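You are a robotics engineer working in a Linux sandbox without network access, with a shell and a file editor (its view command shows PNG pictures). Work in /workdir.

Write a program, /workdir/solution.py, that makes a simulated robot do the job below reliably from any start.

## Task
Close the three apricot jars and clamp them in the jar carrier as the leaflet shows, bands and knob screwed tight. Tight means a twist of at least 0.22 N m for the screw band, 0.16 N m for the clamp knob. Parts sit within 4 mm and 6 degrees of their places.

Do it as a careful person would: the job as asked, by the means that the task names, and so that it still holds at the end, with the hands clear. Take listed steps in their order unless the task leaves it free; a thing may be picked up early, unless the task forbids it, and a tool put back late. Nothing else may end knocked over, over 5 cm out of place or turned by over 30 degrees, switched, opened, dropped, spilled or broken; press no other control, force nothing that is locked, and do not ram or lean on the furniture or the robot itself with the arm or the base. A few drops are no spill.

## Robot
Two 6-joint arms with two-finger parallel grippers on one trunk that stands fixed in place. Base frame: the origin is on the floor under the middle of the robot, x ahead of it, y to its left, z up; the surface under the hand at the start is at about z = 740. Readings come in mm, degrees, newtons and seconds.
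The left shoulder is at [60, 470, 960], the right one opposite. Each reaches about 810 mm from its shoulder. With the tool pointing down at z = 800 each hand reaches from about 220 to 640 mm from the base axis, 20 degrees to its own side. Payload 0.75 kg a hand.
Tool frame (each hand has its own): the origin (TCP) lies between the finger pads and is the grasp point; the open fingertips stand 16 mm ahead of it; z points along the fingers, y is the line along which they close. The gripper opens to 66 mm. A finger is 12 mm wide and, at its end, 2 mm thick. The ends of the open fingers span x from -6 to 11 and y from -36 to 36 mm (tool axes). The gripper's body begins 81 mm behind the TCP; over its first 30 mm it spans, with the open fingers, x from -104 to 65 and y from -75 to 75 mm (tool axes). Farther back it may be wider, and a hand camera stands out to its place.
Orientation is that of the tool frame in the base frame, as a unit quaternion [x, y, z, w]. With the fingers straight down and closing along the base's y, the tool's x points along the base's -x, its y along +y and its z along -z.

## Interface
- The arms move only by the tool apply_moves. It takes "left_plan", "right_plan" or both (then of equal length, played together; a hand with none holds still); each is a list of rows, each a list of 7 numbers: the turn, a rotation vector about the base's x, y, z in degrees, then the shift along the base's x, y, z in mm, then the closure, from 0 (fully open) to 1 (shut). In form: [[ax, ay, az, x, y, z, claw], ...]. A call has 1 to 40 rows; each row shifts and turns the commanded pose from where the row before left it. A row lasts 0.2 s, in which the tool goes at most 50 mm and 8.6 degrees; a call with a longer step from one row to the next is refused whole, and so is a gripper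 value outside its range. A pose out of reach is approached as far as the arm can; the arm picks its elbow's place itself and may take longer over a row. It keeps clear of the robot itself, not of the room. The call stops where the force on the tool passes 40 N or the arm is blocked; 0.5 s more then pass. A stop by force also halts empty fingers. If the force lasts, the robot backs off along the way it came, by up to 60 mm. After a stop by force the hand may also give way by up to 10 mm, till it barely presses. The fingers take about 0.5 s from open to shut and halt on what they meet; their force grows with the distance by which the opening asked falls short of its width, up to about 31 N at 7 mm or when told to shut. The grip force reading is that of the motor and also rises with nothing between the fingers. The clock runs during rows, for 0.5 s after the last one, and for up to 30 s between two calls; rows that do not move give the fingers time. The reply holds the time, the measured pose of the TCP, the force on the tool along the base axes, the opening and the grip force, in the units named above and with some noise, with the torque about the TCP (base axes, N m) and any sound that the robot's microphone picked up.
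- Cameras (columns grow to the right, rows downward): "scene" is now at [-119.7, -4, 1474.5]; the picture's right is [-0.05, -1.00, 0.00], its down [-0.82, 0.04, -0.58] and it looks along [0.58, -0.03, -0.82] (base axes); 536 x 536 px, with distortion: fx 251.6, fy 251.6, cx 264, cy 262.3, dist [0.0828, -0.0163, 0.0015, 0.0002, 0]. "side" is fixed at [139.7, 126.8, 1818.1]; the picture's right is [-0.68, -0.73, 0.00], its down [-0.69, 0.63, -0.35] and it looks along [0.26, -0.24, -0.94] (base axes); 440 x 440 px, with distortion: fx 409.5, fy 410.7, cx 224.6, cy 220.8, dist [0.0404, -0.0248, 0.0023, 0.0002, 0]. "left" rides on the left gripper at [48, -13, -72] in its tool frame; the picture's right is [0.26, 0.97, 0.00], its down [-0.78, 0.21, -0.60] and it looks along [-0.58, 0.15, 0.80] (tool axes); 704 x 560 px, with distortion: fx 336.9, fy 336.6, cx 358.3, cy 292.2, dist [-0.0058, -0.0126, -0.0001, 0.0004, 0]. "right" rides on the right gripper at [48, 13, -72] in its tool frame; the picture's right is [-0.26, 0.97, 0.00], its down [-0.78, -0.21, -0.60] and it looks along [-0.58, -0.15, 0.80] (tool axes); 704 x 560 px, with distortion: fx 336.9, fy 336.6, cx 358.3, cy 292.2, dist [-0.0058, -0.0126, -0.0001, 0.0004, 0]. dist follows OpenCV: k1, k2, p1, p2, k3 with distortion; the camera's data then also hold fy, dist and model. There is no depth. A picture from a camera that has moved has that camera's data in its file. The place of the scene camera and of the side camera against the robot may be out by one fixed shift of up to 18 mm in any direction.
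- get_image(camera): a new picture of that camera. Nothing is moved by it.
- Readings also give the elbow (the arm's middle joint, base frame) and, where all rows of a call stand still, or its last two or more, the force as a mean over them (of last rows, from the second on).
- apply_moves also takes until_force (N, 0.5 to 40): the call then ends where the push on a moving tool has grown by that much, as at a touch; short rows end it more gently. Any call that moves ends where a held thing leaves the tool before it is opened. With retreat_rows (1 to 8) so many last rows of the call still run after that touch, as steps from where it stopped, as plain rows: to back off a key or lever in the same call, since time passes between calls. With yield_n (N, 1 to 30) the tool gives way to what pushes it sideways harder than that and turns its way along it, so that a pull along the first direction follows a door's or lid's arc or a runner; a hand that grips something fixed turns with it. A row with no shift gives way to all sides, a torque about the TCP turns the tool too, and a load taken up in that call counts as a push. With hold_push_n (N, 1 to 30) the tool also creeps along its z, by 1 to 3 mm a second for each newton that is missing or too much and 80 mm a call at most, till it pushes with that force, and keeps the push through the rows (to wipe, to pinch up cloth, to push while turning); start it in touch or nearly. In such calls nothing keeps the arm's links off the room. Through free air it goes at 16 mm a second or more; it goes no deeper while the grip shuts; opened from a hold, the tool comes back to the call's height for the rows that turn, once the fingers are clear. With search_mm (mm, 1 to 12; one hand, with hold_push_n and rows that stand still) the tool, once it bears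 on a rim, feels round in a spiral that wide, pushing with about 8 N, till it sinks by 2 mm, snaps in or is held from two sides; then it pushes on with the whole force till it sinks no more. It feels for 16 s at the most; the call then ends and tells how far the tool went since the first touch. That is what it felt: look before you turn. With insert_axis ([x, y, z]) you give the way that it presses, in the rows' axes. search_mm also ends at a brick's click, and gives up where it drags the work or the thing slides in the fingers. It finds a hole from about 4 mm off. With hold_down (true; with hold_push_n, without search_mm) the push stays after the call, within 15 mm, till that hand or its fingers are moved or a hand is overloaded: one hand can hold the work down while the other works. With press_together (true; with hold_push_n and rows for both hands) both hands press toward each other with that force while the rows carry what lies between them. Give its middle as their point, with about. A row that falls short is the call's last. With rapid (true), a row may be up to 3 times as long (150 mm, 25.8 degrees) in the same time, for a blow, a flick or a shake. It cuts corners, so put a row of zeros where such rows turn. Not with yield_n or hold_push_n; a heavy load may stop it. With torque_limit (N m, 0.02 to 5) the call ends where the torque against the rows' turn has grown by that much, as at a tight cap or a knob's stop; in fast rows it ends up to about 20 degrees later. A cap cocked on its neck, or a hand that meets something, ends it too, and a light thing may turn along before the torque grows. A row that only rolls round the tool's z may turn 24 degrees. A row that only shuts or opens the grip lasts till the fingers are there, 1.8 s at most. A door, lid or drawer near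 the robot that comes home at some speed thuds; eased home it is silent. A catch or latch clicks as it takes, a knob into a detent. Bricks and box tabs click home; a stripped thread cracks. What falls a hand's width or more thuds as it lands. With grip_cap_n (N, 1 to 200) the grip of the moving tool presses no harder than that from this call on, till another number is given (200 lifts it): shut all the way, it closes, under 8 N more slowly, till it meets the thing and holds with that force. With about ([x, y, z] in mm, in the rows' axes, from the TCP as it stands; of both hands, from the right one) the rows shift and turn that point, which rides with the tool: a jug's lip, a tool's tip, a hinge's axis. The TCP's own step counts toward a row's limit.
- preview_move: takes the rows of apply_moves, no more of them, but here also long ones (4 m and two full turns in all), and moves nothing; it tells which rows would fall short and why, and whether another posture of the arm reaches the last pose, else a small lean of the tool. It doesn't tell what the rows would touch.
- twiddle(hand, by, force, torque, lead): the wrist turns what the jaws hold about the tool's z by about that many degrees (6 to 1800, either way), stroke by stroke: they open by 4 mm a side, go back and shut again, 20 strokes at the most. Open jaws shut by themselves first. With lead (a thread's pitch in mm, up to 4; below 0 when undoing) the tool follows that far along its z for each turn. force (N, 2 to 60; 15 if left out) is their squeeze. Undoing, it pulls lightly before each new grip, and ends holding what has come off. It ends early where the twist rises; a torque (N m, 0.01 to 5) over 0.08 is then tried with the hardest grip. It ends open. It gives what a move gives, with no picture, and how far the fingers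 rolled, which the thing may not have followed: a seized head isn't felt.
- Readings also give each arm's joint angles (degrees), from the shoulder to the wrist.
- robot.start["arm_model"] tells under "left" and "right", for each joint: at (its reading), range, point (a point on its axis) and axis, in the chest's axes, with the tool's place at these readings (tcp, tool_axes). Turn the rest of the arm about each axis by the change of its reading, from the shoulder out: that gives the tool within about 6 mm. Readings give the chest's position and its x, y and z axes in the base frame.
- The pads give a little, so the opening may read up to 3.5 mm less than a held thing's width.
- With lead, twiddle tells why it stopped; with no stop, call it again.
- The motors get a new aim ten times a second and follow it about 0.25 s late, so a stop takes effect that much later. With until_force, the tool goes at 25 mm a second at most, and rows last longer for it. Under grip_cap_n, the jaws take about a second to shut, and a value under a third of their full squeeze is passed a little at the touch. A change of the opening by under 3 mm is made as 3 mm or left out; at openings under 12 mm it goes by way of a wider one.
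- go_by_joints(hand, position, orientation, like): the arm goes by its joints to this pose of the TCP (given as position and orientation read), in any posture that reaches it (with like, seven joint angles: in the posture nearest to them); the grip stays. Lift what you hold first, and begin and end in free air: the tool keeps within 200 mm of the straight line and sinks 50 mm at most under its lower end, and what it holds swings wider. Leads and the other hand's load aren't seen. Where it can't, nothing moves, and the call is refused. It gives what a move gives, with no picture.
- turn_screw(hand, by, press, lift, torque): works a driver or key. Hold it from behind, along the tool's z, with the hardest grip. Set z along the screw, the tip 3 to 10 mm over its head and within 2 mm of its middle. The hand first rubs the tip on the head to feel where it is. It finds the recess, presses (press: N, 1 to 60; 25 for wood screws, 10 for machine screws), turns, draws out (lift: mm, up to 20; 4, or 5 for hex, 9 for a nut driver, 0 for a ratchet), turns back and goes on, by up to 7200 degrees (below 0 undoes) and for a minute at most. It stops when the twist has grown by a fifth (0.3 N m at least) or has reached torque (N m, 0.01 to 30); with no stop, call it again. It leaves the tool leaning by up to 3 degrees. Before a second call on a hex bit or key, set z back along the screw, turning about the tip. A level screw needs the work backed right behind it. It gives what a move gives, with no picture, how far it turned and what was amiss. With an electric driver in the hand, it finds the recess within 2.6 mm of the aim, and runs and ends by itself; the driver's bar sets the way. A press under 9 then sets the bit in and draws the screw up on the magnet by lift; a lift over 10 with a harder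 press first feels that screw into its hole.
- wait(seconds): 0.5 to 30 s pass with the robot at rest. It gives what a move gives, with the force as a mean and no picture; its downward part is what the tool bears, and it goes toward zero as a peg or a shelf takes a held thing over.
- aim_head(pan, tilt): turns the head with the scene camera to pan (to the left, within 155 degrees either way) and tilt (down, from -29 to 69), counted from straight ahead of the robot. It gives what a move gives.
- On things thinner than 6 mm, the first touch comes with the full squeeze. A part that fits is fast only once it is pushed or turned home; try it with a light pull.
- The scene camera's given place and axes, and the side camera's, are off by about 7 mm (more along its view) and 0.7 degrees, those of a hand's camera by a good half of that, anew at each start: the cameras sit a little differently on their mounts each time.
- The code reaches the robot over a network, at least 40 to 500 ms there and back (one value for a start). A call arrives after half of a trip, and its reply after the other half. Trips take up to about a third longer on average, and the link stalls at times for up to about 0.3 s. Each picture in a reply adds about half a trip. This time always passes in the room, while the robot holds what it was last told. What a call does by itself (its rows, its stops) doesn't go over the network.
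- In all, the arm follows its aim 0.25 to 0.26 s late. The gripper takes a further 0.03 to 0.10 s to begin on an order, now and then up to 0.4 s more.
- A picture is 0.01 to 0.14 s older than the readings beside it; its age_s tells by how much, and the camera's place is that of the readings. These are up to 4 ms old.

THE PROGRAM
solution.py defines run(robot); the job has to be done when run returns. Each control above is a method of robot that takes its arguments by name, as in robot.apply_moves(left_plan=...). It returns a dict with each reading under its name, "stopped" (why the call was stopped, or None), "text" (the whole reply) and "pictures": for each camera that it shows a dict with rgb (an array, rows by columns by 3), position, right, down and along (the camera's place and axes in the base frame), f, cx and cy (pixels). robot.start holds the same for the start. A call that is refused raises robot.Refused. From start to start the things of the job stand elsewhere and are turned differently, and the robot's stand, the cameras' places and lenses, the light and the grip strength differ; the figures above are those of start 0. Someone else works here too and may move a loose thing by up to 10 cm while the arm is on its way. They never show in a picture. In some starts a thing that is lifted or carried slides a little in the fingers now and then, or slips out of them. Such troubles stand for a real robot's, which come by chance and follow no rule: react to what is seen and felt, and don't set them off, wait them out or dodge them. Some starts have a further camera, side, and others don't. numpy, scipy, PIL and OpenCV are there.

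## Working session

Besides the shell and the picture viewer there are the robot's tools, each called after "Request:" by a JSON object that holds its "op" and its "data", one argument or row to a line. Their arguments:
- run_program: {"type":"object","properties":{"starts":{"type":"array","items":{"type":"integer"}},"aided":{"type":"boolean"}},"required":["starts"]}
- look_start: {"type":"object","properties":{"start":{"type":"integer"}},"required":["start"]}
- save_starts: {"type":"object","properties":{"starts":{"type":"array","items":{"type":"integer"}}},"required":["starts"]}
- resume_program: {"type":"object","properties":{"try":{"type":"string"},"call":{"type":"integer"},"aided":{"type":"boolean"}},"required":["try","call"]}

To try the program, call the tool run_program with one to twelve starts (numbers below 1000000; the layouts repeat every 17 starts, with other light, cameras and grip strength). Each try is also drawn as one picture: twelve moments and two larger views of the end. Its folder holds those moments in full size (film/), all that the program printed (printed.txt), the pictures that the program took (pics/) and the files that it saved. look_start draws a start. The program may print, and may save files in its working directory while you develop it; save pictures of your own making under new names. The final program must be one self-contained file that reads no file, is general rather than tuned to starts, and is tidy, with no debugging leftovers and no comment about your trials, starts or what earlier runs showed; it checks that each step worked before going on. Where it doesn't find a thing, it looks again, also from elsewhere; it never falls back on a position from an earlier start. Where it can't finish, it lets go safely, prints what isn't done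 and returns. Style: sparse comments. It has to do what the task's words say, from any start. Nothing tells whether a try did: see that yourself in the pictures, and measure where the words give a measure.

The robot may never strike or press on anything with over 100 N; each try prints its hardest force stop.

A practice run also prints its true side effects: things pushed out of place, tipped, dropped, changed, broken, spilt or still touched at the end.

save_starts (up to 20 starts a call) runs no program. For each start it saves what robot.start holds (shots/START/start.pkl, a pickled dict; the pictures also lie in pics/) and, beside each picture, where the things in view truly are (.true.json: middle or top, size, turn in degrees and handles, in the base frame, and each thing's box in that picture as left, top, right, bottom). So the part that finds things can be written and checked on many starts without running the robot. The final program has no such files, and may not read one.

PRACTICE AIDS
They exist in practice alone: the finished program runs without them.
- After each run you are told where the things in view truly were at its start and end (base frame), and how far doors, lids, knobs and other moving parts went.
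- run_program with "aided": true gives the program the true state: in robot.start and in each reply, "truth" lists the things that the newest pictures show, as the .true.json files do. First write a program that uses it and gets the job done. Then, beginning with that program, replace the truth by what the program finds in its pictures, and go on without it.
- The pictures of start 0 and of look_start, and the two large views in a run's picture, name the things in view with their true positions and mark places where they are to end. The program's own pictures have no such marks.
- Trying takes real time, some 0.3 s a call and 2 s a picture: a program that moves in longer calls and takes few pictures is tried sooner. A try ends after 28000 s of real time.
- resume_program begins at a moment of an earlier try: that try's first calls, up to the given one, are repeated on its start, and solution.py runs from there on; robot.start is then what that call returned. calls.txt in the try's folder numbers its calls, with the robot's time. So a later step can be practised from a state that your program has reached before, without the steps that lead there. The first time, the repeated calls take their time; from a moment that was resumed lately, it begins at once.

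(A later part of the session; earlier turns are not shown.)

```bash
cd /workdir; cat src/c_dots.py src/d_sight.py
```

```text
WELLS = WELL_OFFSET * heading(np.array([0., 120, 240]))
DOTS = np.vstack([well + np.vstack([np.zeros(3), 10 * heading(np.arange(30., 360, 60)),
                                    20 * heading(np.arange(0., 360, 30))]) for well in WELLS])


def dark_spots(view):
    grey = cv2.GaussianBlur(view.rgb.astype(np.float32).mean(2), (0, 0), .7)
    around = cv2.morphologyEx(grey, cv2.MORPH_CLOSE, cv2.getStructuringElement(cv2.MORPH_ELLIPSE, (17, 17)))
    depth = (around - grey) / (around + 8)
    weight = np.maximum(depth - np.maximum(.15, .55 * cv2.dilate(depth, np.ones((7, 7)))), 0)
    count, labels, stats, _ = cv2.connectedComponentsWithStats((weight > 0).astype(np.uint8), connectivity=4)
    width, height, area = stats[:, 2:].T
    round_ones = np.flatnonzero((area >= 4) & (area < 250) & (area > .45 * width * height)
                                & (np.maximum(width, height) < 3 * np.minimum(width, height)))
    return np.array(ndimage.center_of_mass(weight, labels, round_ones)).reshape(-1, 2)[:, ::-1]


def match_dots(view, middle):
    """The dots in the floors of the wells: their numbers and pixels, and the carrier's pose as this view gives it."""
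    pixels = dark_spots(view)
    if len(pixels) < 25:
        return None
    spots = view.on_plane(pixels, TABLE + SEAT['jar'])[:, :2]
    near = flat(spots - middle[:2]) < 150
    pixels, spots = pixels[near], spots[near]
    gaps = flat(spots[:, None] - spots)
    votes = 2 * (np.abs(gaps - 10) < 1.5).sum(1) + (np.abs(gaps - 20) < 2).sum(1) - 2 * (np.abs(gaps - 16) < 2).sum(1)
    centres = spots[np.argsort(-votes)[:8]] @ [1, 1j]
    model, tree, best = DOTS[:, :2] @ [1, 1j], cKDTree(spots), []
    for first in centres:
        for second in centres:
            scale = (second - first) / (model[19] - model[0])
            if not .85 < abs(scale) < 1.15:
                continue
            guess = first + scale * (model - model[0])
            guess = np.c_[guess.real, guess.imag]
            for slack in (3.5, 2.5, 1.):
                apart, nearest = tree.query(guess)
                found = np.flatnonzero(apart < slack)
                warp = cv2.findHomography(DOTS[found, :2], spots[nearest[found]])[0] if len(found) >= 20 else None
                if warp is None:
                    break
                guess = cv2.perspectiveTransform(DOTS[None, :, :2], warp)[0]
            else:
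                if len(found) > len(best) and np.bincount(found // 19, minlength=3).min() >= 3:
                    best, seen, wells = found, pixels[nearest[found]], guess[::19]
    if len(best) < 28:
        return None
    return best, seen, upright([*wells.mean(0), TABLE], bearing(wells[0] - wells.mean(0)))


ERROR_SPREAD = np.array([1, .4, .4, 2.5, 1.5, 1.5, .6, .6, .6, 4, 4, 4.])


def calibrate(arms, sightings):
    """Fits the arms' errors and the carrier's poses to all dots seen; sightings are grouped by where it stood."""
    def misses(x):
        errors = dict(zip(HANDS, x[:24].reshape(2, 12)))
        result = [x[:24] / np.tile(ERROR_SPREAD, 2)]
        for group, (px, py, yaw) in zip(sightings, x[24:].reshape(-1, 3)):
            for view, numbers, pixels, seen in group:
                frame = upright([px, py, TABLE + SEAT['jar']], yaw + 120 * round((yaw_of(seen) - yaw) / 120))
                camera = arms[view.side].camera(view.angles, view.read, errors[view.side])
                result.append((view.project(apply(frame, DOTS[numbers]), camera) - pixels).ravel() / .6)
        return np.concatenate(result)

    stands = [[*group[0][3][:2, 3], yaw_of(group[0][3])] for group in sightings]
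    first = np.r_[arms['left'].error, arms['right'].error, np.ravel(stands)]
    fit = least_squares(misses, first, loss='soft_l1', f_scale=2., x_scale='jac', max_nfev=30)
    if np.quantile(np.abs(fit.fun[24:]), .98) > 3:
        raise Trouble('the carrier moved while it was measured')
    log('q98', np.quantile(np.abs(fit.fun[24:]), .98).round(2))
    arms['left'].error, arms['right'].error = fit.x[:24].reshape(2, 12)
    return upright([*fit.x[-3:-1], TABLE], fit.x[-1])


BASE = 172, 838    # the front and the top of the robot's base


def finger(opening, depths):
    """The corners of a finger's sections at these places along the tool's z."""
    back, front, inner, outer = (np.interp(depths, [-75, -55, -45, -20, 0, 16], sizes) for sizes in (
        [-24, -25, -31, -19, -10, -6], [19, 22, 29, 18, 12, 11], [8, 6, 5, 3, 1, 0], [27, 27, 27, 19, 10, 3]))
    return np.array([np.c_[x, opening / 2 + y, depths] for x in (back, 0 * back, front) for y in (inner, outer)])


@lru_cache(maxsize=1)
def finger_mask(view):
    mask = np.zeros(view.rgb.shape[:2], np.uint8)
    for span in ([16., 0], [0., -20], [-20., -45], [-45., -62]):
        for side in (1, -1):
            corners = apply(view.tool, finger(view.width, np.array(span)).reshape(-1, 3) * [1, side, 1])
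            cv2.fillConvexPoly(mask, cv2.convexHull(view.project(corners).round().astype(np.int32)), 1)
    return cv2.dilate(mask, np.ones((3, 3))) > 0


def ramp(values, low, high):
    return np.clip((values - low) / (high - low), 0, 1)


def over_table(places):
    return (places[..., 0] > 200) & (places[..., 0] < 770) & (np.abs(places[..., 1]) < 660)


def table_colour(view, rgb):
    """The colour that the table, the bluest thing there, has or would have at each pixel."""
    small = cv2.resize(rgb, None, fx=1 / 8, fy=1 / 8, interpolation=cv2.INTER_AREA)
    places = view.on_plane(np.indices(small.shape[:2]).T.swapaxes(0, 1)[..., ::-1] * 8 + 4, TABLE).reshape(small.shape)
    table, blueness = over_table(places) & (small[..., 1] > 45) & ~finger_mask(view)[4::8, 4::8], np.log(small[..., 2] / small[..., 0])
    if table.sum() < 30:
        raise Trouble('the table is not in sight')
    for level in (.85, .5):
        table &= np.abs(blueness - np.quantile(blueness[table], level, method='nearest')) < .11
    layers = np.dstack([small, np.ones_like(blueness)]) * table[..., None]
    sums = cv2.GaussianBlur(layers, (0, 0), 5) + .01 * layers.mean((0, 1))
    return cv2.resize(sums[..., :3] / sums[..., 3:], rgb.shape[1::-1])


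@lru_cache(maxsize=1)
def analyse(view):
    """The slopes of brightness and warmth, and how much each pixel looks like each kind of thing."""
    rgb = cv2.GaussianBlur(view.rgb.astype(np.float32), (0, 0), .9) + 4
    table = table_colour(view, rgb)
    layers = np.dstack([rgb.mean(2), rgb[..., 0] - np.median(table[::8, ::8, 0] / table[::8, ::8, 2]) * rgb[..., 2]])
    scale = 8 * (cv2.GaussianBlur(layers[..., 0], (0, 0), 6) + 21)
    relative = np.log(rgb / table)
    light, warmth = relative.mean(2), relative[..., 0] - relative[..., 2]
    golden = ramp(warmth, .45, .7) * ramp(light, -1.5, -1.1)
    grey = ramp(warmth, .08, .18) * ramp(warmth, .7, .5) * ramp(light, -.9, -.6)
    return {'slopes': np.dstack([cv2.Sobel(layers, -1, 1, 0), cv2.Sobel(layers, -1, 0, 1)]) / scale[..., None],
            'jar': golden, 'fallen jar': golden, 'band': golden, 'star': grey, 'carrier': grey + golden,
            'lid': grey * (1 + ramp(light, -.05, .15)) / 2, 'knob': ramp(light, -.3, -.8) * (1 - golden),
            'table': ramp(np.abs(warmth), .2, .1) * ramp(light, -1, -.7)}


# An edge is a row of place, direction, outward direction and cue: the weights of brightness and warmth inside it, and
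# whether their signs count.
ANY, WARM, DARK, BRIGHT = (1, 1, 0), (0, 1.5, 1), (-1, 0, 1), (1, 0, 1)
P = dict(jr=25.3, j0=4.5, j2=66., jt=19.2, j1=80., lr=22.5, l0=8.5, l1=12.7, br=26.9, bh=17.85, b1=20., kr=16.75, k0=18.3, k1=28.2, kl=.55,
         hr=11.9, hh=4.68, h1=15.7, aw=8.75, az=3., al=79.5, pr=87.8, p0=-.7, p1=5.5, wr=30.8, ww=32.6, wz=23., sr=3.4, st=3.9, s1=131.3, dr=2.15, nr=22.9, n1=89., gr=28., g0=1., g1=67.)


def edge_rows(places, directions, outward, cue):
    return np.hstack(np.broadcast_arrays(places, directions, outward, cue))


def ring(radius, z, cue, count=48, lobes=0.):
    angles = np.arange(count) * 360. / count
    out, wave = heading(angles), np.radians(8 * angles)[:, None]
    return edge_rows((radius + lobes * np.cos(wave)) * out + z * UP,
                     (radius * heading(angles + 90) - 8 * lobes * np.sin(wave) * out) * 2 * np.pi / count, out, cue)


def line(start, end, outward, cue, count=8):
    return edge_rows(np.linspace(start, end, count), (end - start) / count, outward, cue)


def contour(eye, radius, low, high, cue, count=48, lobes=0., ends=(1, 1)):
    """The outline of an upright cylinder as it is seen from the eye."""
    parts = [np.zeros((0, 12))]
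    for z, cap in np.array([(low, -1), (high, 1)])[np.flatnonzero(ends)]:
        rim = ring(radius, z, cue, count, lobes)
        rim = rim[(rim[:, 6:9] @ eye > radius) != (cap * (eye[2] - z) > 0)]
        parts.append(rim + cap * np.eye(12)[8])
    if flat(eye) > radius and high - low > 11:
        for side in (-1, 1):
            out = heading(bearing(eye) + side * np.degrees(np.arccos(radius / flat(eye))))
            parts.append(line(radius * out + low * UP, radius * out + high * UP, out, cue, int((high - low) / 5) + 2))
    return np.vstack(parts)


def edges_of(kind, eye):
    if kind == 'jar':
        parts = [contour(eye, P['jr'], P['j0'], P['j2'], WARM, ends=(1, 0)), ring(P['jt'], P['j1'], WARM) if eye[2] > 110 else contour(eye, P['jt'], P['j1'] - 1, P['j1'], WARM, ends=(0, 1)),
                 contour(eye, P['gr'], P['g0'], P['g1'], ANY, ends=(1, 0)), contour(eye, P['nr'], 77.5, P['n1'], ANY, 32, ends=(0, 1))]
    elif kind == 'lid':
        parts = [contour(eye, P['lr'], P['l0'], P['l1'], ANY, 64)]
    elif kind == 'band':
        parts = [ring(P['br'], P['b1'], ANY), ring(P['bh'], P['b1'], ANY)]
    elif kind == 'knob':
        parts = [contour(eye, P['kr'], P['k0'], P['k1'], DARK, 80, P['kl'])]
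    elif kind == 'star':
        parts = [ring(P['hr'], P['h1'], ANY, 32), ring(P['hh'], P['h1'], ANY, 24)]
        for angle in (0., 120., 240.):
            out, side = heading(angle), heading(angle + 90)
            root, tip = 16 * out + P['az'] * UP, P['al'] * out + P['az'] * UP
            parts += [line(root + way * P['aw'] * side, tip - 3 * out + way * P['aw'] * side, way * side, ANY) for way in (-1, 1)]
            parts.append(line(tip - 5 * side, tip + 5 * side, out, ANY, 3))
    else:
        plate = contour(eye, P['pr'], P['p0'], P['p1'], WARM, 120)
        parts = [plate[~is_hidden(eye, plate[:, :3], [Thing('well', pose(place=well)) for well in WELLS])],
                 ring(P['sr'], P['s1'], ANY, 12), contour(eye, P['st'], 20, 128, ANY, ends=(0, 0))]
        rim = np.vstack([ring(P['wr'], P['wz'], DARK, 24), ring(P['ww'], P['wz'], BRIGHT, 24)])
        parts += [rim + np.r_[well, np.zeros(9)] for well in WELLS]
        at_rim = DOTS + (eye - DOTS) * 16 / (eye[2] - 8)
        parts += [ring(P['dr'], 8, DARK, 4) + np.r_[dot, np.zeros(9)] for dot in DOTS[flat(at_rim - WELLS.repeat(19, 0)) < 27]]
    return np.vstack(parts)


SOLIDS = {'jar': (28, 1, 88), 'lid': (21.5, 1, 12), 'band': (26, 1, 19), 'star': (11, 1, 15), 'knob': (16, 17, 26), 'well': (33, 5, 24), 'arm': (10, -3, 0)}


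def is_hidden(eye, places, things):
    """Which places have one of the things between them and the eye."""
    hidden = np.zeros(len(places), bool)
    for kind, frame in things:
        if kind in SOLIDS:
            radius, low, high = SOLIDS[kind]
            start, ends = apply(np.linalg.inv(frame), eye), apply(np.linalg.inv(frame), places)
            rays = ends - start
            first, last = np.sort(([[low], [high]] - start[2]) / np.where(rays[:, 2] == 0, 1e-9, rays[:, 2]), 0).clip(0, 1)
            nearest = np.clip(-rays[:, :2] @ start[:2] / (flat(rays) ** 2 + 1e-9), first, last)
            hidden |= (first < last) & (flat(start + nearest[:, None] * rays) < radius)
    return hidden


def in_sight(view, places, blockers):
    pixels = view.project(places).round().astype(int)
    seen = np.all((pixels > 4) & (pixels < np.array(view.rgb.shape[1::-1]) - 5), 1)
    seen[seen] = ~finger_mask(view)[tuple(pixels[seen].T[::-1])] & ~is_hidden(view.pose[:3, 3], places[seen], blockers)
    return seen


def visible_edges(view, parts, frame, blockers):
    """Places, pixels, outward normals and cues of the edges in sight; the parts' frames are given in the frame."""
    eye, found = view.pose[:3, 3], []
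    things = [Thing(kind, frame @ local) for kind, local in parts]
    for thing in things:
        rows = edges_of(thing.kind, apply(np.linalg.inv(thing.frame), eye))
        rows[:, :9] = (rows[:, :9].reshape(-1, 3) @ thing.frame[:3, :3].T).reshape(-1, 9)
        rows[:, :3] += thing.frame[:3, 3]
        others = [other for other in things + blockers if other is not thing or thing.kind == 'star']
        found.append(rows[in_sight(view, rows[:, :3], others)])
    places, directions, outward, cues = np.split(np.vstack(found), 4, 1)
    pixels = view.project(places)
    normals = (view.project(places + .01 * directions) - pixels) @ [[0, 1], [-1, 0]]
    normals *= np.sign(np.sum(normals * (view.project(places + outward) - pixels), 1))[:, None]
    lengths = flat(normals) + 1e-9
    return places, pixels, normals / lengths[:, None], cues, lengths


def edge_strength(slopes, pixels, normals, cues):
    """How well the picture shows each edge at each of its pixels."""
    found = cv2.remap(slopes, pixels.astype(np.float32), None, cv2.INTER_LINEAR)
    x, y = normals.T[..., None, None]
    across, along = -found[..., :2] * x - found[..., 2:] * y, found[..., :2] * y - found[..., 2:] * x
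    across, along = (np.where(cues[:, 2:], np.sum(part * cues[:, None, :2], -1), flat(part)) for part in (across, along))
    return np.maximum(across - .5 * np.abs(along), 0)


class EdgeFit:
    """Matches the edges of some parts to a view; a change is a shift and a turn of their guessed frame."""

    def __init__(self, view, parts, guess, spread, blockers):
        self.view, self.parts, self.guess, self.blockers = view, parts, guess, list(blockers)
        self.spread = np.array(spread, float)[[0, 0, 1, 2, 2, 3]] + 1e-3
        self.pivot = apply(guess @ parts[0].frame, UP * SHAPES[parts[0].kind].height * .7)

    def frame(self, change):
        return pose(turn(change[3:]), self.pivot + change[:3]) @ shifted(self.guess, -self.pivot)

    def sample(self, change):
        places, pixels, normals, cues, lengths = visible_edges(self.view, self.parts, self.frame(change), self.blockers)
        if len(pixels) < 15:
            raise LookupError
        steps = [*np.eye(3), *(np.cross(np.radians(axis), places - self.pivot - change[:3]) for axis in np.eye(3))]
        return pixels, normals, cues, lengths / lengths.sum(), np.stack([self.view.project(places + step) - pixels for step in steps], -1)

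    def search(self):
        """The best change on a coarse grid."""
        pixels, normals, cues, weights, motion = self.sample(np.zeros(6))
        blurred = cv2.GaussianBlur(analyse(self.view)['slopes'], (0, 0), 1.6)
        pace = 2.1 / np.maximum(np.sqrt(np.mean(np.einsum('ni,nij->nj', normals, motion) ** 2, 0)), 1e-3)
        counts = (3 * self.spread / pace).astype(int) * [1, 1, 1, 0, 0, 1]
        grid = np.stack(np.meshgrid(*[np.arange(-n, n + 1) * step for n, step in zip(counts, pace)]), -1).reshape(-1, 6)
        grid, scores = grid[np.linalg.norm(grid / self.spread, axis=1) < 3.2], []
        for part in np.array_split(grid, len(grid) * len(pixels) // 100000 + 1):
            strength = edge_strength(blurred, pixels[:, None] + part @ motion.transpose(0, 2, 1), normals, cues)
            scores.append(weights @ (strength / (strength + .015)) - .006 * np.sum((part / self.spread) ** 2, 1))
        return grid[np.argmax(np.concatenate(scores))]

    def refine(self, change, reaches):
        """Draws the edges to the nearest ones in the picture; gives a score, the share that is seen and the frame."""
        for reach in reaches:
            pixels, normals, cues, weights, motion = self.sample(change)
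            offsets, motion = np.linspace(-reach, reach, 33), np.einsum('ni,nij->nj', normals, motion)
            strength = edge_strength(analyse(self.view)['slopes'], pixels[:, None] + offsets[:, None] * normals[:, None], normals, cues)
            peaks = strength * (strength >= ndimage.maximum_filter1d(strength, 3, 1))
            peaks[:, [0, -1]] = 0
            best = np.argmax(peaks / (peaks + .02) * np.exp(-.5 * (offsets / reach) ** 2), 1)
            peaks, step = peaks[np.arange(len(best)), best], np.zeros(6)
            for _ in range(4):
                weighted = motion.T * weights * len(weights) * peaks / (peaks + .02) / (1 + ((offsets[best] - motion @ step) / (reach / 3)) ** 2) / 2
                step = np.linalg.solve(weighted @ motion + np.diag(self.spread ** -2), weighted @ offsets[best] - change / self.spread ** 2)
            change, misses = change + step, offsets[best] - motion @ step
        score = weights @ (peaks / (peaks + .01) * np.exp(-.5 * misses ** 2)) - .004 * np.sum((change / self.spread) ** 2)
        return score, weights @ ((peaks > .0086) & (np.abs(misses) < 1.3)), self.frame(change), (pixels, normals, misses, peaks / (peaks + .02))


def fit_edges(view, parts, guess, spread, blockers=()):
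    """The frame near the guess whose edges match the picture, and the share of them that is seen."""
    fit, view.debug = EdgeFit(view, parts, guess, spread, blockers), ([],)
    sight = np.r_[fit.pivot - view.pose[:3, 3], 0, 0, 0]
    try:
        change = fit.search()
        results = [fit.refine(change, (8, 6, 4, 3, 2, 2))]
        if spread[1] > 2:    # edges that run side by side also match at wrong distances
            starts = [np.zeros(6), *(change + sight / np.linalg.norm(sight) * step for step in (-8, -4, 0, 4))]
            results += [fit.refine(start, (4, 3, 3, 2, 2)) for start in starts]
    except LookupError:
        return guess, 0.
    _, support, frame, view.debug = max(results, key=lambda result: result[0])
    return frame, support


def circles(*sizes):
    return np.vstack([radius * heading(np.arange(0., 360, 20)) + z * UP for radius, z in sizes])


LYING = pose(turn([0, 90, 0]), [-48, 0, 28])    # a fallen jar, in the frame under its middle


def model(kind):
    return [Thing('jar', LYING) if kind == 'fallen jar' else Thing(kind, np.eye(4))]


# Points of a thing that show its colour, points around it that show the table, the share of its edges that has to be
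# seen, and the turns in which it is sought.
Looks = namedtuple('Looks', 'own around edges yaws')
LOOKS = {
    'jar': Looks(circles((18, 12), (12, 40), (17, 70)), circles((40, 10), (38, 70)), .3, [0]),
    'fallen jar': Looks(box((-35, 19), (-18, 18), (28, 28), step=9), circles((40, 28)) * [1.5, 1, 1], .4, range(0, 360, 15)),
    'lid': Looks(circles((9, 13), (18, 13)), circles((32, 6)), .55, [0]),
    'band': Looks(circles((22.4, 20)), circles((38, 10)), .7, [0]),
    'knob': Looks(circles((7, 28), (13, 25)), circles((27, 18)), .4, [0]),
    'star': Looks(np.vstack([reach * WELLS + 3 * UP for reach in np.linspace(.35, 1.4, 8)]),
                  np.vstack([reach * WELLS @ turn(UP * side) for reach in (.7, 1.3) for side in (-60, -30, 30)]), .6, range(0, 120, 10)),
}
GRID = np.dstack(np.broadcast_arrays(*np.ogrid[140:840:3., -740:740:3.], TABLE))


def share(view, layer, places, blockers=()):
    """How much the places in sight look like the layer."""
    pixels = view.project(places[in_sight(view, places, blockers)]).round().astype(int)
    return analyse(view)[layer][tuple(pixels.T[::-1])].sum() / max(len(pixels), .25 * len(places))


def recognise(view, kind, guess, spread, blockers=()):
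    """The frame of the thing near the guess, and how well it matches; zero if it does not."""
    frame, support = fit_edges(view, model(kind), guess, (*spread, 12 if kind == 'knob' else 4), blockers)
    colour = share(view, kind, apply(frame, LOOKS[kind].own), blockers)
    view.scores = support, colour
    return frame, support * colour * (support > LOOKS[kind].edges and colour > .2)


def measure(view, kind, guess, spread):
    frame, match = recognise(view, kind, guess, spread)
    return frame if match else None


def top_view(view, layer, z, unseen):
    pixels = view.project(GRID + z * UP).astype(np.float32)
    return cv2.remap(np.where(finger_mask(view), np.float32(unseen), layer), pixels, None, cv2.INTER_LINEAR, borderValue=unseen)


def match_points(view, layer, points, yaws, unseen):
    """For each turn and each place of the grid, how much these points around it look like the layer."""
    scores = np.zeros((len(yaws), *GRID.shape[:2]), np.float32)
    for z in np.unique(points[:, 2]):
        plane = top_view(view, analyse(view)[layer], z, unseen)
        for score, yaw in zip(scores, yaws):
            kernel = np.zeros((61, 61), np.float32)
            np.add.at(kernel, tuple((points[points[:, 2] == z] @ turn(-UP * yaw) / 3 + 30.5).astype(int).T[:2]), 1 / len(points))
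            score += cv2.filter2D(plane, -1, kernel)
    return scores


def candidates(view, kind):
    own, around, _, yaws = LOOKS[kind]
    scores = match_points(view, kind, own, yaws, .2) ** 2 * match_points(view, 'table', around, yaws, .6)
    best = cv2.GaussianBlur(scores.max(0), (0, 0), 1.2) * over_table(GRID) * (flat(GRID - view.pose[:3, 3]) < 1.3 * (view.pose[2, 3] - TABLE))
    for row, column in np.argwhere((best > .35) & (best == ndimage.maximum_filter(best, 17))):
        for flip in (0, 180) if kind == 'fallen jar' else [0]:
            yield upright(GRID[row, column], yaws[scores[:, row, column].argmax()] + flip)


def overlap(thing, other):
    reach = sum(14 if kind == 'star' else SHAPES[kind].radius * .9 for kind, _ in (thing, other))
    return gap(thing.frame, other.frame) < (80 if thing.kind == other.kind == 'star' else reach)


def finds_in(view, known):
    for kind, looks in LOOKS.items():
        for guess in candidates(view, kind):
            frame, match = recognise(view, kind, guess, (3, 1, 0), known)
            match *= in_sight(view, apply(frame, looks.own), known).mean()
            apart = share(view, 'table', apply(frame, looks.around), [Thing(part, frame @ local) for part, local in model(kind)])
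            thing = Thing(kind, upright([*frame[:2, 3], TABLE], yaw_of(frame)))
            if match > looks.edges + .1 and apart > .62 and not any(overlap(thing, other) for other in known):
                yield match, thing


def spot(views, known):
    """The things on the table that the views show beside the known ones, the surest first."""
    def votes(find):
        kind, frame = find[1]
        return sum(match ** 3 for match, other in finds if other.kind == kind and gap(other.frame, frame) < 18
                   and (kind != 'fallen jar' or other.frame[:3, 0] @ frame[:3, 0] > .9)), find[0]

    finds, things = [find for view in views for find in finds_in(view, known)], []
    for _, thing in sorted(finds, key=votes, reverse=True):
        if not any(overlap(thing, other) for other in things):
            things.append(thing)
    spot.found = [(votes(f)[0], f[1], f[0]) for f in finds]
    return things


def seat_of(kind, well):
    """A part's place in the carrier's frame."""
    return pose(place=UP * SEAT[kind] + (0 if well is None else WELLS[well]))


def measure_carrier(view, guess, fitted, load=None):
    blockers = [Thing(kind, guess @ seat_of(kind, well)) for kind, well in fitted]
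    blockers += [Thing(load.kind, view.tool @ load.frame)] if load else []
    blockers += [Thing('arm', frame @ pose(place=place)) for kind, frame in blockers if kind == 'star' for place in LOOKS[kind].own]
    frame, support = fit_edges(view, model('carrier'), guess, (4, 1.5, .4, 2), blockers)
    view.scores = support, len(view.debug[0])
    return frame if support > .5 else None


def find_carrier(views, fitted, yaw):
    """The widest thing on the table, turned so that its wells and what stands in them match."""
    sums = sum(np.array([top_view(view, layer, 6, 0) for layer in (analyse(view)['carrier'], np.float32(1))])
               / np.linalg.norm(GRID - view.pose[:3, 3], axis=2) ** 4 for view in views)
    disc = cv2.getStructuringElement(cv2.MORPH_ELLIPSE, (59, 59))
    cover = cv2.filter2D(sums[0] / (sums[1] + 1e-13) * over_table(GRID), -1, disc / disc.sum())
    if cover.max() < .5:
        raise Trouble('the carrier was not found')
    middle = GRID.reshape(-1, 3)[cover.argmax()]
    view = max(views, key=lambda view: in_sight(view, middle + DOTS, []).mean() - flat(middle - view.pose[:3, 3]) / 1000)
    parts = model('carrier') + [Thing(kind, seat_of(kind, well)) for kind, well in fitted]
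    fits = [fit_edges(view, parts, upright(middle, yaw + more), (4, 2, 0, 2)) for more in range(-60, 60, 10)]
    view.top = sorted(f[1] for f in fits)[::-1][:4]
    return max(fits, key=lambda fit: fit[1])[0]
```

```bash
cd /workdir; cat src/e_plan.py; cat dev/log.py dev/wrap.py dev/ed.py dev/jv.py dev/sp.py dev/ds.py dev/st.py
```

```text
def gripper(opening):
    """Points of the fingers, the rail, the cameras and the wrist in the tool's frame."""
    fingers = finger(opening, np.arange(-74., 17, 6)).reshape(-1, 3)
    return np.vstack([fingers, fingers * [1, -1, 1], box((-24, 19), (-75, 75), (-100, -75), step=12),
                      box((20, 64), (-24, 24), (-93, -71), step=12), box((-117, -38), (-21, 21), (-141, -97), step=16),
                      box((-38, 30), (-37, 37), (-225, -100), step=24)])


def clearance(points, things):
    """The least distance of the points from the robot's base and the things, and the nearest thing."""
    least, nearest = np.maximum(points[:, 0] - BASE[0], points[:, 2] - BASE[1]).min(), None
    for thing in things:
        local = points - thing.frame[:3, 3]
        for radius, height in SHAPES[thing.kind].bodies:
            out, over = flat(local) - radius, local[:, 2] - height
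            distance = (np.hypot(np.maximum(out, 0), np.maximum(over, 0)) + np.minimum(np.maximum(out, over), 0)).min()
            if distance < least:
                least, nearest = distance, thing
    return least, nearest


def grasp_pose(kind, foot, yaw, lean):
    axes = downward(yaw, lean)
    low = apply(pose(axes), finger(0, np.array([16.])).reshape(-1, 3))[:, 2].min()
    place = foot + UP * (SHAPES[kind].grip - 8) - 8 * axes[:, 2]
    return raised(pose(axes, place), foot[2] + SHAPES[kind].grip - 17 - low if kind != 'jar' else 0)


def hover_pose(kind, grasp):
    shape = SHAPES[kind]
    return shifted(grasp, grasp[:3, 2] * max(shape.height - shape.grip + 38, 48) / grasp[2, 2])


def lean_of(grip):
    """How far the fingers lean when the thing that they hold stands upright."""
    return bearing(-grip[[2, 0], 2])


def holding_pose(grip, foot, yaw, lean=0.):
    """The tool's pose that stands a thing, held with this grip, upright on its foot."""
    axes = downward(yaw, lean)
    axes = turn(np.degrees(np.cross(axes @ grip[:3, 2], UP))) @ axes
    return pose(axes, foot - axes @ grip[:3, 3])


Grasp = namedtuple('Grasp', 'score room blocker hand yaw lean')


def approaches(thing, straight, leans):
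    """Yaws and leans from which a thing can be taken, and what each costs."""
    if thing.kind == 'fallen jar':    # fingers that lean toward its bottom can stand it up
        return [(yaw_of(thing.frame) + flip, lean, abs(lean + 30) / 20 + 12 * (flip > 0 or lean >= 0))
                for flip in (0, 180) for lean in (-42, -30, -17, 0, 20, 35, 48, 58)]
    return [(straight + swing, lean, abs(swing) * (.1 if lean else .015) + lean * .05 + 4 * (lean > 0))
            for lean in leans for swing in ((0, -20, 20, -40, 40) if lean else range(-135, 136, 15))]


def grasp_options(hand, thing, others, leans):
    arm, foot, points = hand.arm, thing.frame[:3, 3], gripper(SHAPES[thing.kind].opening)
    for yaw, lean, cost in approaches(thing, bearing(foot - arm.shoulder), leans):
        grasp = grasp_pose(thing.kind, foot, yaw, lean)
        stops = [grasp, hover_pose(thing.kind, grasp), raised(grasp, carry_height(thing.kind) - 60 * (lean > 55))]
        if all(arm.reaches(stop) and abs(arm.solve(stop)[3]) < 70 for stop in stops):
            room, blocker = clearance(np.vstack([apply(stop, points) for stop in stops[:2]]), others)
            cost += arm.stretch(grasp) / 200 + .3 * max(arm.stretch(stops[2]) - HEAVY.get(thing.kind, 600), 0)
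            yield Grasp(min(room, 14) - cost, room, blocker, hand, yaw, lean)


def best_grasp(hands, thing, others, leans=(0, 15, 25, 35, 42, 48, 52)):
    options = [option for hand in hands for option in grasp_options(hand, thing, others, leans)]
    if not options:
        raise Trouble(f'the {thing.kind} is out of reach')
    return max(options, key=lambda option: option.score)


def free_spot(hand, thing, swing, lean, others, avoid):
    """A place on the table where the thing can be set down and taken again from straight above."""
    shape, shoulder, best = SHAPES[thing.kind], hand.arm.shoulder, (-np.inf, None)
    points = gripper(shape.opening)
    for spot in box((270, 600), (-520, 520), (TABLE, TABLE), step=25):
        grasp = grasp_pose(thing.kind, spot, bearing(spot - shoulder) + swing, lean)
        if not 300 < flat(spot - shoulder) < 525 - 2 * swing or in_zones(spot, shape.radius + 15, avoid):
            continue
        if not hand.arm.reaches(grasp) or not hand.arm.reaches(raised(grasp, carry_height(thing.kind))):
            continue
        room = min([flat(other.frame[:3, 3] - spot) - SHAPES[other.kind].radius - shape.radius for other in others] + [70])
        score = min(room, 3 * clearance(apply(grasp, points), others)[0]) - flat(spot - thing.frame[:3, 3]) / 25
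        if room > 15 and score > best[0]:
            best = score, spot
    if best[0] < 0:
        raise Trouble(f'there is no room to set the {thing.kind} down')
    return best[1]


def in_zones(place, radius, zones):
    return any(flat(place - middle) < radius + size for middle, size in zones)


def viewpoints(arm, middle, count=7):
    """Poses that show the place from several sides and distances, with the wrist turned differently."""
    dice = np.random.default_rng(1)
    for roll in np.linspace(-80, 80, count):
        for _ in range(300):
            yaw, lean, side, spin, ahead, beside, distance = dice.uniform(
                [-15, -25, -12, -20, -.58, -.1, 240], [15, 25, 12, 20, -.2, .1, 330])
            axes = downward(bearing(middle - arm.shoulder) + yaw, lean) @ turn([side, 0, 0]) @ turn(UP * (roll + spin))
            sight = axes @ [ahead, beside, .8] / np.linalg.norm([ahead, beside, .8])
            goal = pose(axes, middle - distance * sight - axes @ arm.mount[:3, 3])
            if goal[2, 3] > carry_height() - 10 and goal[0, 3] > BASE[0] + 50 and sight[2] < -.65 and arm.reaches(goal):
                yield goal
                break


import pickle, traceback, sys, time
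np.set_printoptions(precision=1, suppress=True, linewidth=200)
OUT = open('out.txt', 'w'); SH = open('shots.pkl', 'wb'); G = {'n': 0, 'c': 0}
def log(*a):
    print('%.0f #%d' % (G['link'].state['time_s'], G['n']), *a, file=OUT, flush=True)
def mark(job, name):
    log(name, 'call', G['c'])
    pickle.dump(dict(name=name, things=[tuple(t) for t in job.things], carrier=job.carrier, fitted=job.fitted, start=G['start'],
        hands={s: (h.arm.error, h.claw, h.command, h.sag, h.parked) for s, h in job.hands.items()}), open('state_%d.pkl' % G['c'], 'wb'))
_call = Link.call
def _counted(self, name, **a):
    if self.state['time_s'] > globals().get('CAP', 2500) and 'RESUME' not in globals(): raise RuntimeError('time cap')
    G['c'] += 1; r = _call(self, name, **a)
    f = max(np.linalg.norm(r[s + '_contact_force']) for s in HANDS)
    if f > 30 or r['stopped'] and 'torque' not in r['stopped']: log('force', round(f), '/'.join(f.name for f in traceback.extract_stack()[-6:-2]), (r['stopped'] or '')[:90])
    return r
Link.call = _counted
_settle = Hand.settle
def _logged(self, goal, *a):
    c = G['c']; _settle(self, goal, *a)
    if G['c'] - c >= 12: log('unsettled', self.side[0], traceback.extract_stack()[-2].name, self.miss(goal), 'sag', self.sag)
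Hand.settle = _logged
def as_things(truth):
    out = []
    for t in truth or []:
        k = t['name'].split()[-1]
        if k not in SHAPES: continue
        p = np.array(t['centre'], float) - UP * SHAPES[k].height / 2; y = t['yaw'] + 90
        if k == 'star': p = p - 16.1 * heading(y)
        out.append(Thing(k, upright(p, y)))
    return out
_li = Link.__init__
def _init(self, robot):
    _li(self, robot); G['link'] = self
    if 'RESUME' in globals(): self.state = RESUME['start']
    G['start'] = {k: v for k, v in self.state.items() if k != 'pictures'}
    G['start']['pictures'] = {c: {k: v for k, v in p.items() if k != 'rgb'} for c, p in self.state['pictures'].items()}
_ji = Job.__init__; _steps = Job.steps
def _jinit(self, robot):
    _ji(self, robot); G['job'] = self
    if 'RESUME' in globals():
        self.link.state = robot.start; r = RESUME; G['c'] = r['call']
        self.things = [Thing(*t) for t in r['things']]; self.carrier = r['carrier']; self.fitted = r['fitted']
        for s, h in self.hands.items(): h.arm.error, h.claw, h.command, h.sag, h.parked = r['hands'][s]
def _rest(self):
    S = list(_steps(self))
    return S[[s[0] for s in S].index(RESUME['name']):][:RESUME.get('count', 99)] if 'RESUME' in globals() else S[:globals().get('STEPS', 99)]
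Job.__init__ = _jinit; Job.steps = _rest
Link.__init__ = _init
def _look(self, camera):
    r = self.robot.get_image(camera=camera); v = View(r['pictures'][camera]); v.truth = r.get('truth'); G['n'] += 1; G['c'] += 1; v.n = G['n']
    v.tag = '/'.join(f.name for f in traceback.extract_stack()[-5:-2] if f.name not in ('run', '_run', '<module>'))
    return v
Link.look = _look
def record(view, what, *args):
    d = {k: x for k, x in view.__dict__.items() if k in ('read', 'pose', 'tool', 'lens', 'dist', 'side', 'width', 'angles', 'truth', 'n', 'tag')}
    if not hasattr(view, 'saved'): d['png'] = cv2.imencode('.jpg', view.rgb[..., ::-1], [cv2.IMWRITE_JPEG_QUALITY, 97, cv2.IMWRITE_JPEG_SAMPLING_FACTOR, cv2.IMWRITE_JPEG_SAMPLING_FACTOR_444])[1]; view.saved = True
    pickle.dump((what, d, [[tuple(t) for t in a] if isinstance(a, list) else tuple(a) if isinstance(a, Thing) else a for a in args]), SH); SH.flush()
_cal = calibrate
def calibrate(arms, s):
    r = _cal(arms, s); log('cal', [len(g) for g in s], r[:2, 3], round(yaw_of(r), 1)); G['err'] = [a.error for a in arms.values()]; return r
_run = run
def run(robot):
    try: _run(robot)
    except Exception: log('CAP' if 'time cap' in traceback.format_exc() else traceback.format_exc()[-900:])
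    import resource; log('end', 'cpu %.0f' % time.process_time(), 'MB', resource.getrusage(0).ru_maxrss // 1000)
_spot, _measure, _mc, _fc = spot, measure, measure_carrier, find_carrier
def _fmt(things): return ' '.join('%s(%d,%d)' % (t.kind[0], *t.frame[:2, 3]) for t in things)
def spot(views, known):
    for v in views: record(v, 'spot', known)
    r = _spot(views, known)
    if len(views) > 1: log('stock', _fmt(r))
    return r
def measure(view, kind, guess, spread):
    record(view, 'measure', kind, guess, spread, spread == IN_HAND); f = _measure(view, kind, guess, spread)
    d = None if f is None else difference(f, guess)
    if f is None: log('NONE', kind, view.tag, np.array(view.scores) * 100)
    else: log('m', kind, view.tag, d, np.array(view.scores) * 100)
    return f
def measure_carrier(view, guess, fitted, load=None):
    record(view, 'carrier', guess, fitted, load); f = _mc(view, guess, fitted, load)
    if f is None: log('NONE carrier', view.tag, view.scores[0])
    else: log('c', view.tag, difference(f, guess), round(view.scores[0] * 100))
    return f
def find_carrier(views, fitted, yaw):
    try: f = _fc(views, fitted, yaw)
    except Trouble:
        for v in views: record(v, 'find')
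        raise
    log('found', f[:2, 3], round(yaw_of(f)), np.array([v.top for v in views if hasattr(v, 'top')]) * 100); return f
def sub(f,a,b,n=1):
    f='/workdir/src/'+{'A':'a_geom','B':'b_rig','C':'c_dots','D':'d_sight','E':'e_plan','F':'f_job'}[f]+'.py' if len(f)==1 else f
    s=open(f).read(); assert s.count(a)>=1,(f,a); open(f,'w').write(s.replace(a,b) if n==0 else s.replace(a,b,n))
def between(f,a,b,new):
    f='/workdir/src/'+{'A':'a_geom','B':'b_rig','C':'c_dots','D':'d_sight','E':'e_plan','F':'f_job'}[f]+'.py' if len(f)==1 else f
    s=open(f).read(); i=s.index(a); j=s.index(b,i) if b else len(s); open(f,'w').write(s[:i]+new+s[j:])
exec(open('/workdir/dev/vv.py').read())
np.set_printoptions(precision=1)
RUNS=sorted(p.split('/')[-2] for p in glob.glob('/workdir/runs/042_start*/shots.pkl'))
def ev(kind):
    R={}
    for r in RUNS:
        last=None
        for v,a in pick('measure',kind,'',[r]):
            held=a[3]; g=v.tool@last if held and last is not None else a[1]
            if held and last is None: g=shifted(g,-UP*lastz)
            f,m=recognise(v,kind,g,a[2]); d=difference(f,g); v.__dict__.pop('rgb')
            tag=v.tag.split('/')[-1]; last=np.linalg.inv(v.tool)@f if held else None
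            if not held: lastz=(_OLD[r,v.n]-d[2]) if (r,v.n) in _OLD else 0
            if v.scores[1]>.2: R.setdefault(tag,[]).append([flat(d),d[2],v.scores[0]*100,int(r[9:])*1000+v.n])
    for k,A in R.items():
        A=np.array(A); print(kind,k,len(A),'xy',np.quantile(A[:,0],[.5,.9,1]),'z',np.quantile(A[:,1],[0,.1,.5,.9,1]),'e',np.quantile(A[:,2],[0,.1,.5]),A[np.argsort(A[:,2])[:3],3].astype(int))
import re
_OLD={(r,int(m[1])):float(m[2].split()[2]) for r in RUNS for m in re.finditer(r'#(\d+) m \w+ \S+grab \[(.*?)\]',open(f'/workdir/runs/{r}/out.txt').read())}
if __name__=='__main__':
    for k in sys.argv[1:]: ev(k)
exec(open('/workdir/dev/ds.py').read())
def truth_things(vs):
    T=[]
    for v in vs:
        for t,raw in zip(as_things(v.truth),[x for x in v.truth if x['name'].split()[-1] in SHAPES]):
            if raw['tilt']>45 and t.kind=='jar': t=Thing('fallen '+t.kind,upright([*raw['centre'][:2],raw['foot_top_z'][0]],raw['yaw']))
            T=[o for o in T if gap(o.frame,t.frame)>20]+[t]
    return T
R=[]
for r in (sys.argv[1:] or FULL+PART):
    A=[(v,a) for v,a in pick('spot',None,'survey',[r])]
    N=12 if r<'042' else 14
    for i in range(0,min(len(A),4*N if 'start7' in r else 2*N),N):
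        vs=[v for v,a in A[i:i+N]]; known=[Thing(*h) for h in A[i][1][0]]; t0=time.time()
        T=[t for t in truth_things(vs) if t.kind!='carrier' and t.frame[2,3]<745]; F=spot(vs,known); o=[]
        best=lambda t:max(m for m,x,v in spot.found if x is t)
        for t in T:
            c=[f for f in F if f.kind==t.kind and gap(f.frame,t.frame)<25]
            n=sum(x.kind==t.kind and gap(x.frame,t.frame)<25 for m,x,v in spot.found)
            rival=max([m for m,x,v in spot.found if x.kind!=t.kind and overlap(x,t)]+[0])
            if not c: o.append('MISS %s %s'%(t.kind,t.frame[:2,3].round()))
            else:
                R.append((t.kind,best(c[0]),n,gap(c[0].frame,t.frame),rival))
                if rival>best(c[0])*.6: o.append('close %s %.2f %.2f'%(t.kind,best(c[0]),rival))
        for f in F:
            if not any(f.kind==t.kind and gap(f.frame,t.frame)<25 for t in T): o.append('EXTRA %s %s %.2f'%(f.kind,f.frame[:2,3].round(),best(f)))
        print(r[9:],i,len(T),*o,end=' | ',flush=True)
        for v in vs: v.__dict__.pop('rgb')
np.set_printoptions(precision=2)
for k in LOOKS:
    A=np.array([x[1:] for x in R if x[0]==k])
    if len(A): print(k,len(A),'match,n,gap,rival',*np.quantile(A,[0,.1,.5,1],0).T)
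exec(open('/workdir/dev/d.py').read())
FULL=['041_start%d'%s for s in (0,3,5,8,9,10,12,14)]+['035_start1','035_start11','032_start2']
PART=['041_start%d'%s for s in (4,7,13,16)]+['040_start6','036_start15']
_C={}
def recs(r):
    if r not in _C: _C[r]=load(f'/workdir/runs/{r}/shots.pkl')
    return _C[r]
def pick(what=None,kind=None,tag='',runs=FULL,held=None):
    for r in runs:
        for w,v,a in recs(r):
            if (what is None or w==what) and tag in v.tag and (kind is None or a[0]==kind) and (held is None or a[3]==held):
                v.run=r.split('start')[1]; yield v,a
def first(it,k=0):
    d={}
    for v,a in it: d.setdefault(v.run,[]).append((v,a))
    return [x[min(k,len(x)-1)] for x in d.values()]
def crop(v,p,r,img=None):
    img=v.rgb if img is None else img; c=v.project(p).round().astype(int)
    img=np.pad(img,[(400,400),(400,400)]+[(0,0)]*(img.ndim-2)); return img[c[1]-r+400:c[1]+r+400,c[0]-r+400:c[0]+r+400]
import re,sys,glob,numpy as np
np.set_printoptions(precision=1,suppress=True,linewidth=200)
R={};T={};S={}
for f in sorted(x for r in sys.argv[1:] for x in glob.glob(f'/workdir/runs/{int(r):03d}_start*/out.txt')):
    last=None; s=f.split('start')[1].split('/')[0]
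    for l in open(f):
        m=re.match(r'(\d+) #(\d+) m (\w+(?: jar)?) (\S+) \[(.*?)\] \[(.*?)\]',l)
        if m:
            d=np.array(m[5].split(),float); tag=m[4].split('/'); tag=tag[-1] if tag[-1]!='inspect' else 'insp'
            R.setdefault((m[3],tag),[]).append([np.hypot(*d[:2]),d[2],np.hypot(*d[3:5]),*map(float,m[6].split())])
        m=re.match(r'(\d+) #(\d+) (.*) call (\d+)',l) or re.match(r'(\d+) #(\d+) (end) cpu (\d+)',l)
        if m:
            if last: T.setdefault(last[0].rstrip(' 123'),[]).append((int(m[1])-last[1],s))
            last=m[3],int(m[1])
        m=re.match(r'(\d+) #(\d+) sits (\w+) \[(.*?)\]',l)
        if m: d=np.array(m[4].split(),float); S.setdefault(m[3],[]).append([np.hypot(*d[:2]),d[2],np.hypot(*d[3:5]),abs(d[5])*(m[3]=='star')])
for k,A in sorted(R.items()):
    A=np.array(A); print(*k,len(A),'xy',np.quantile(A[:,0],[.5,1]),'z',np.quantile(A[:,1],[0,.5,1]),'tilt',np.quantile(A[:,2],[.5,1]),'e',np.quantile(A[:,3],[0,.5]).round(),'c',A[:,4].min().round())
for k,A in S.items(): A=np.array(A); print('sits',k,len(A),*np.quantile(A,[0,.5,1],0).T)
for k,A in T.items(): print(k,int(np.median([a[0] for a in A])),sorted(A)[-2:],end='; ')
```

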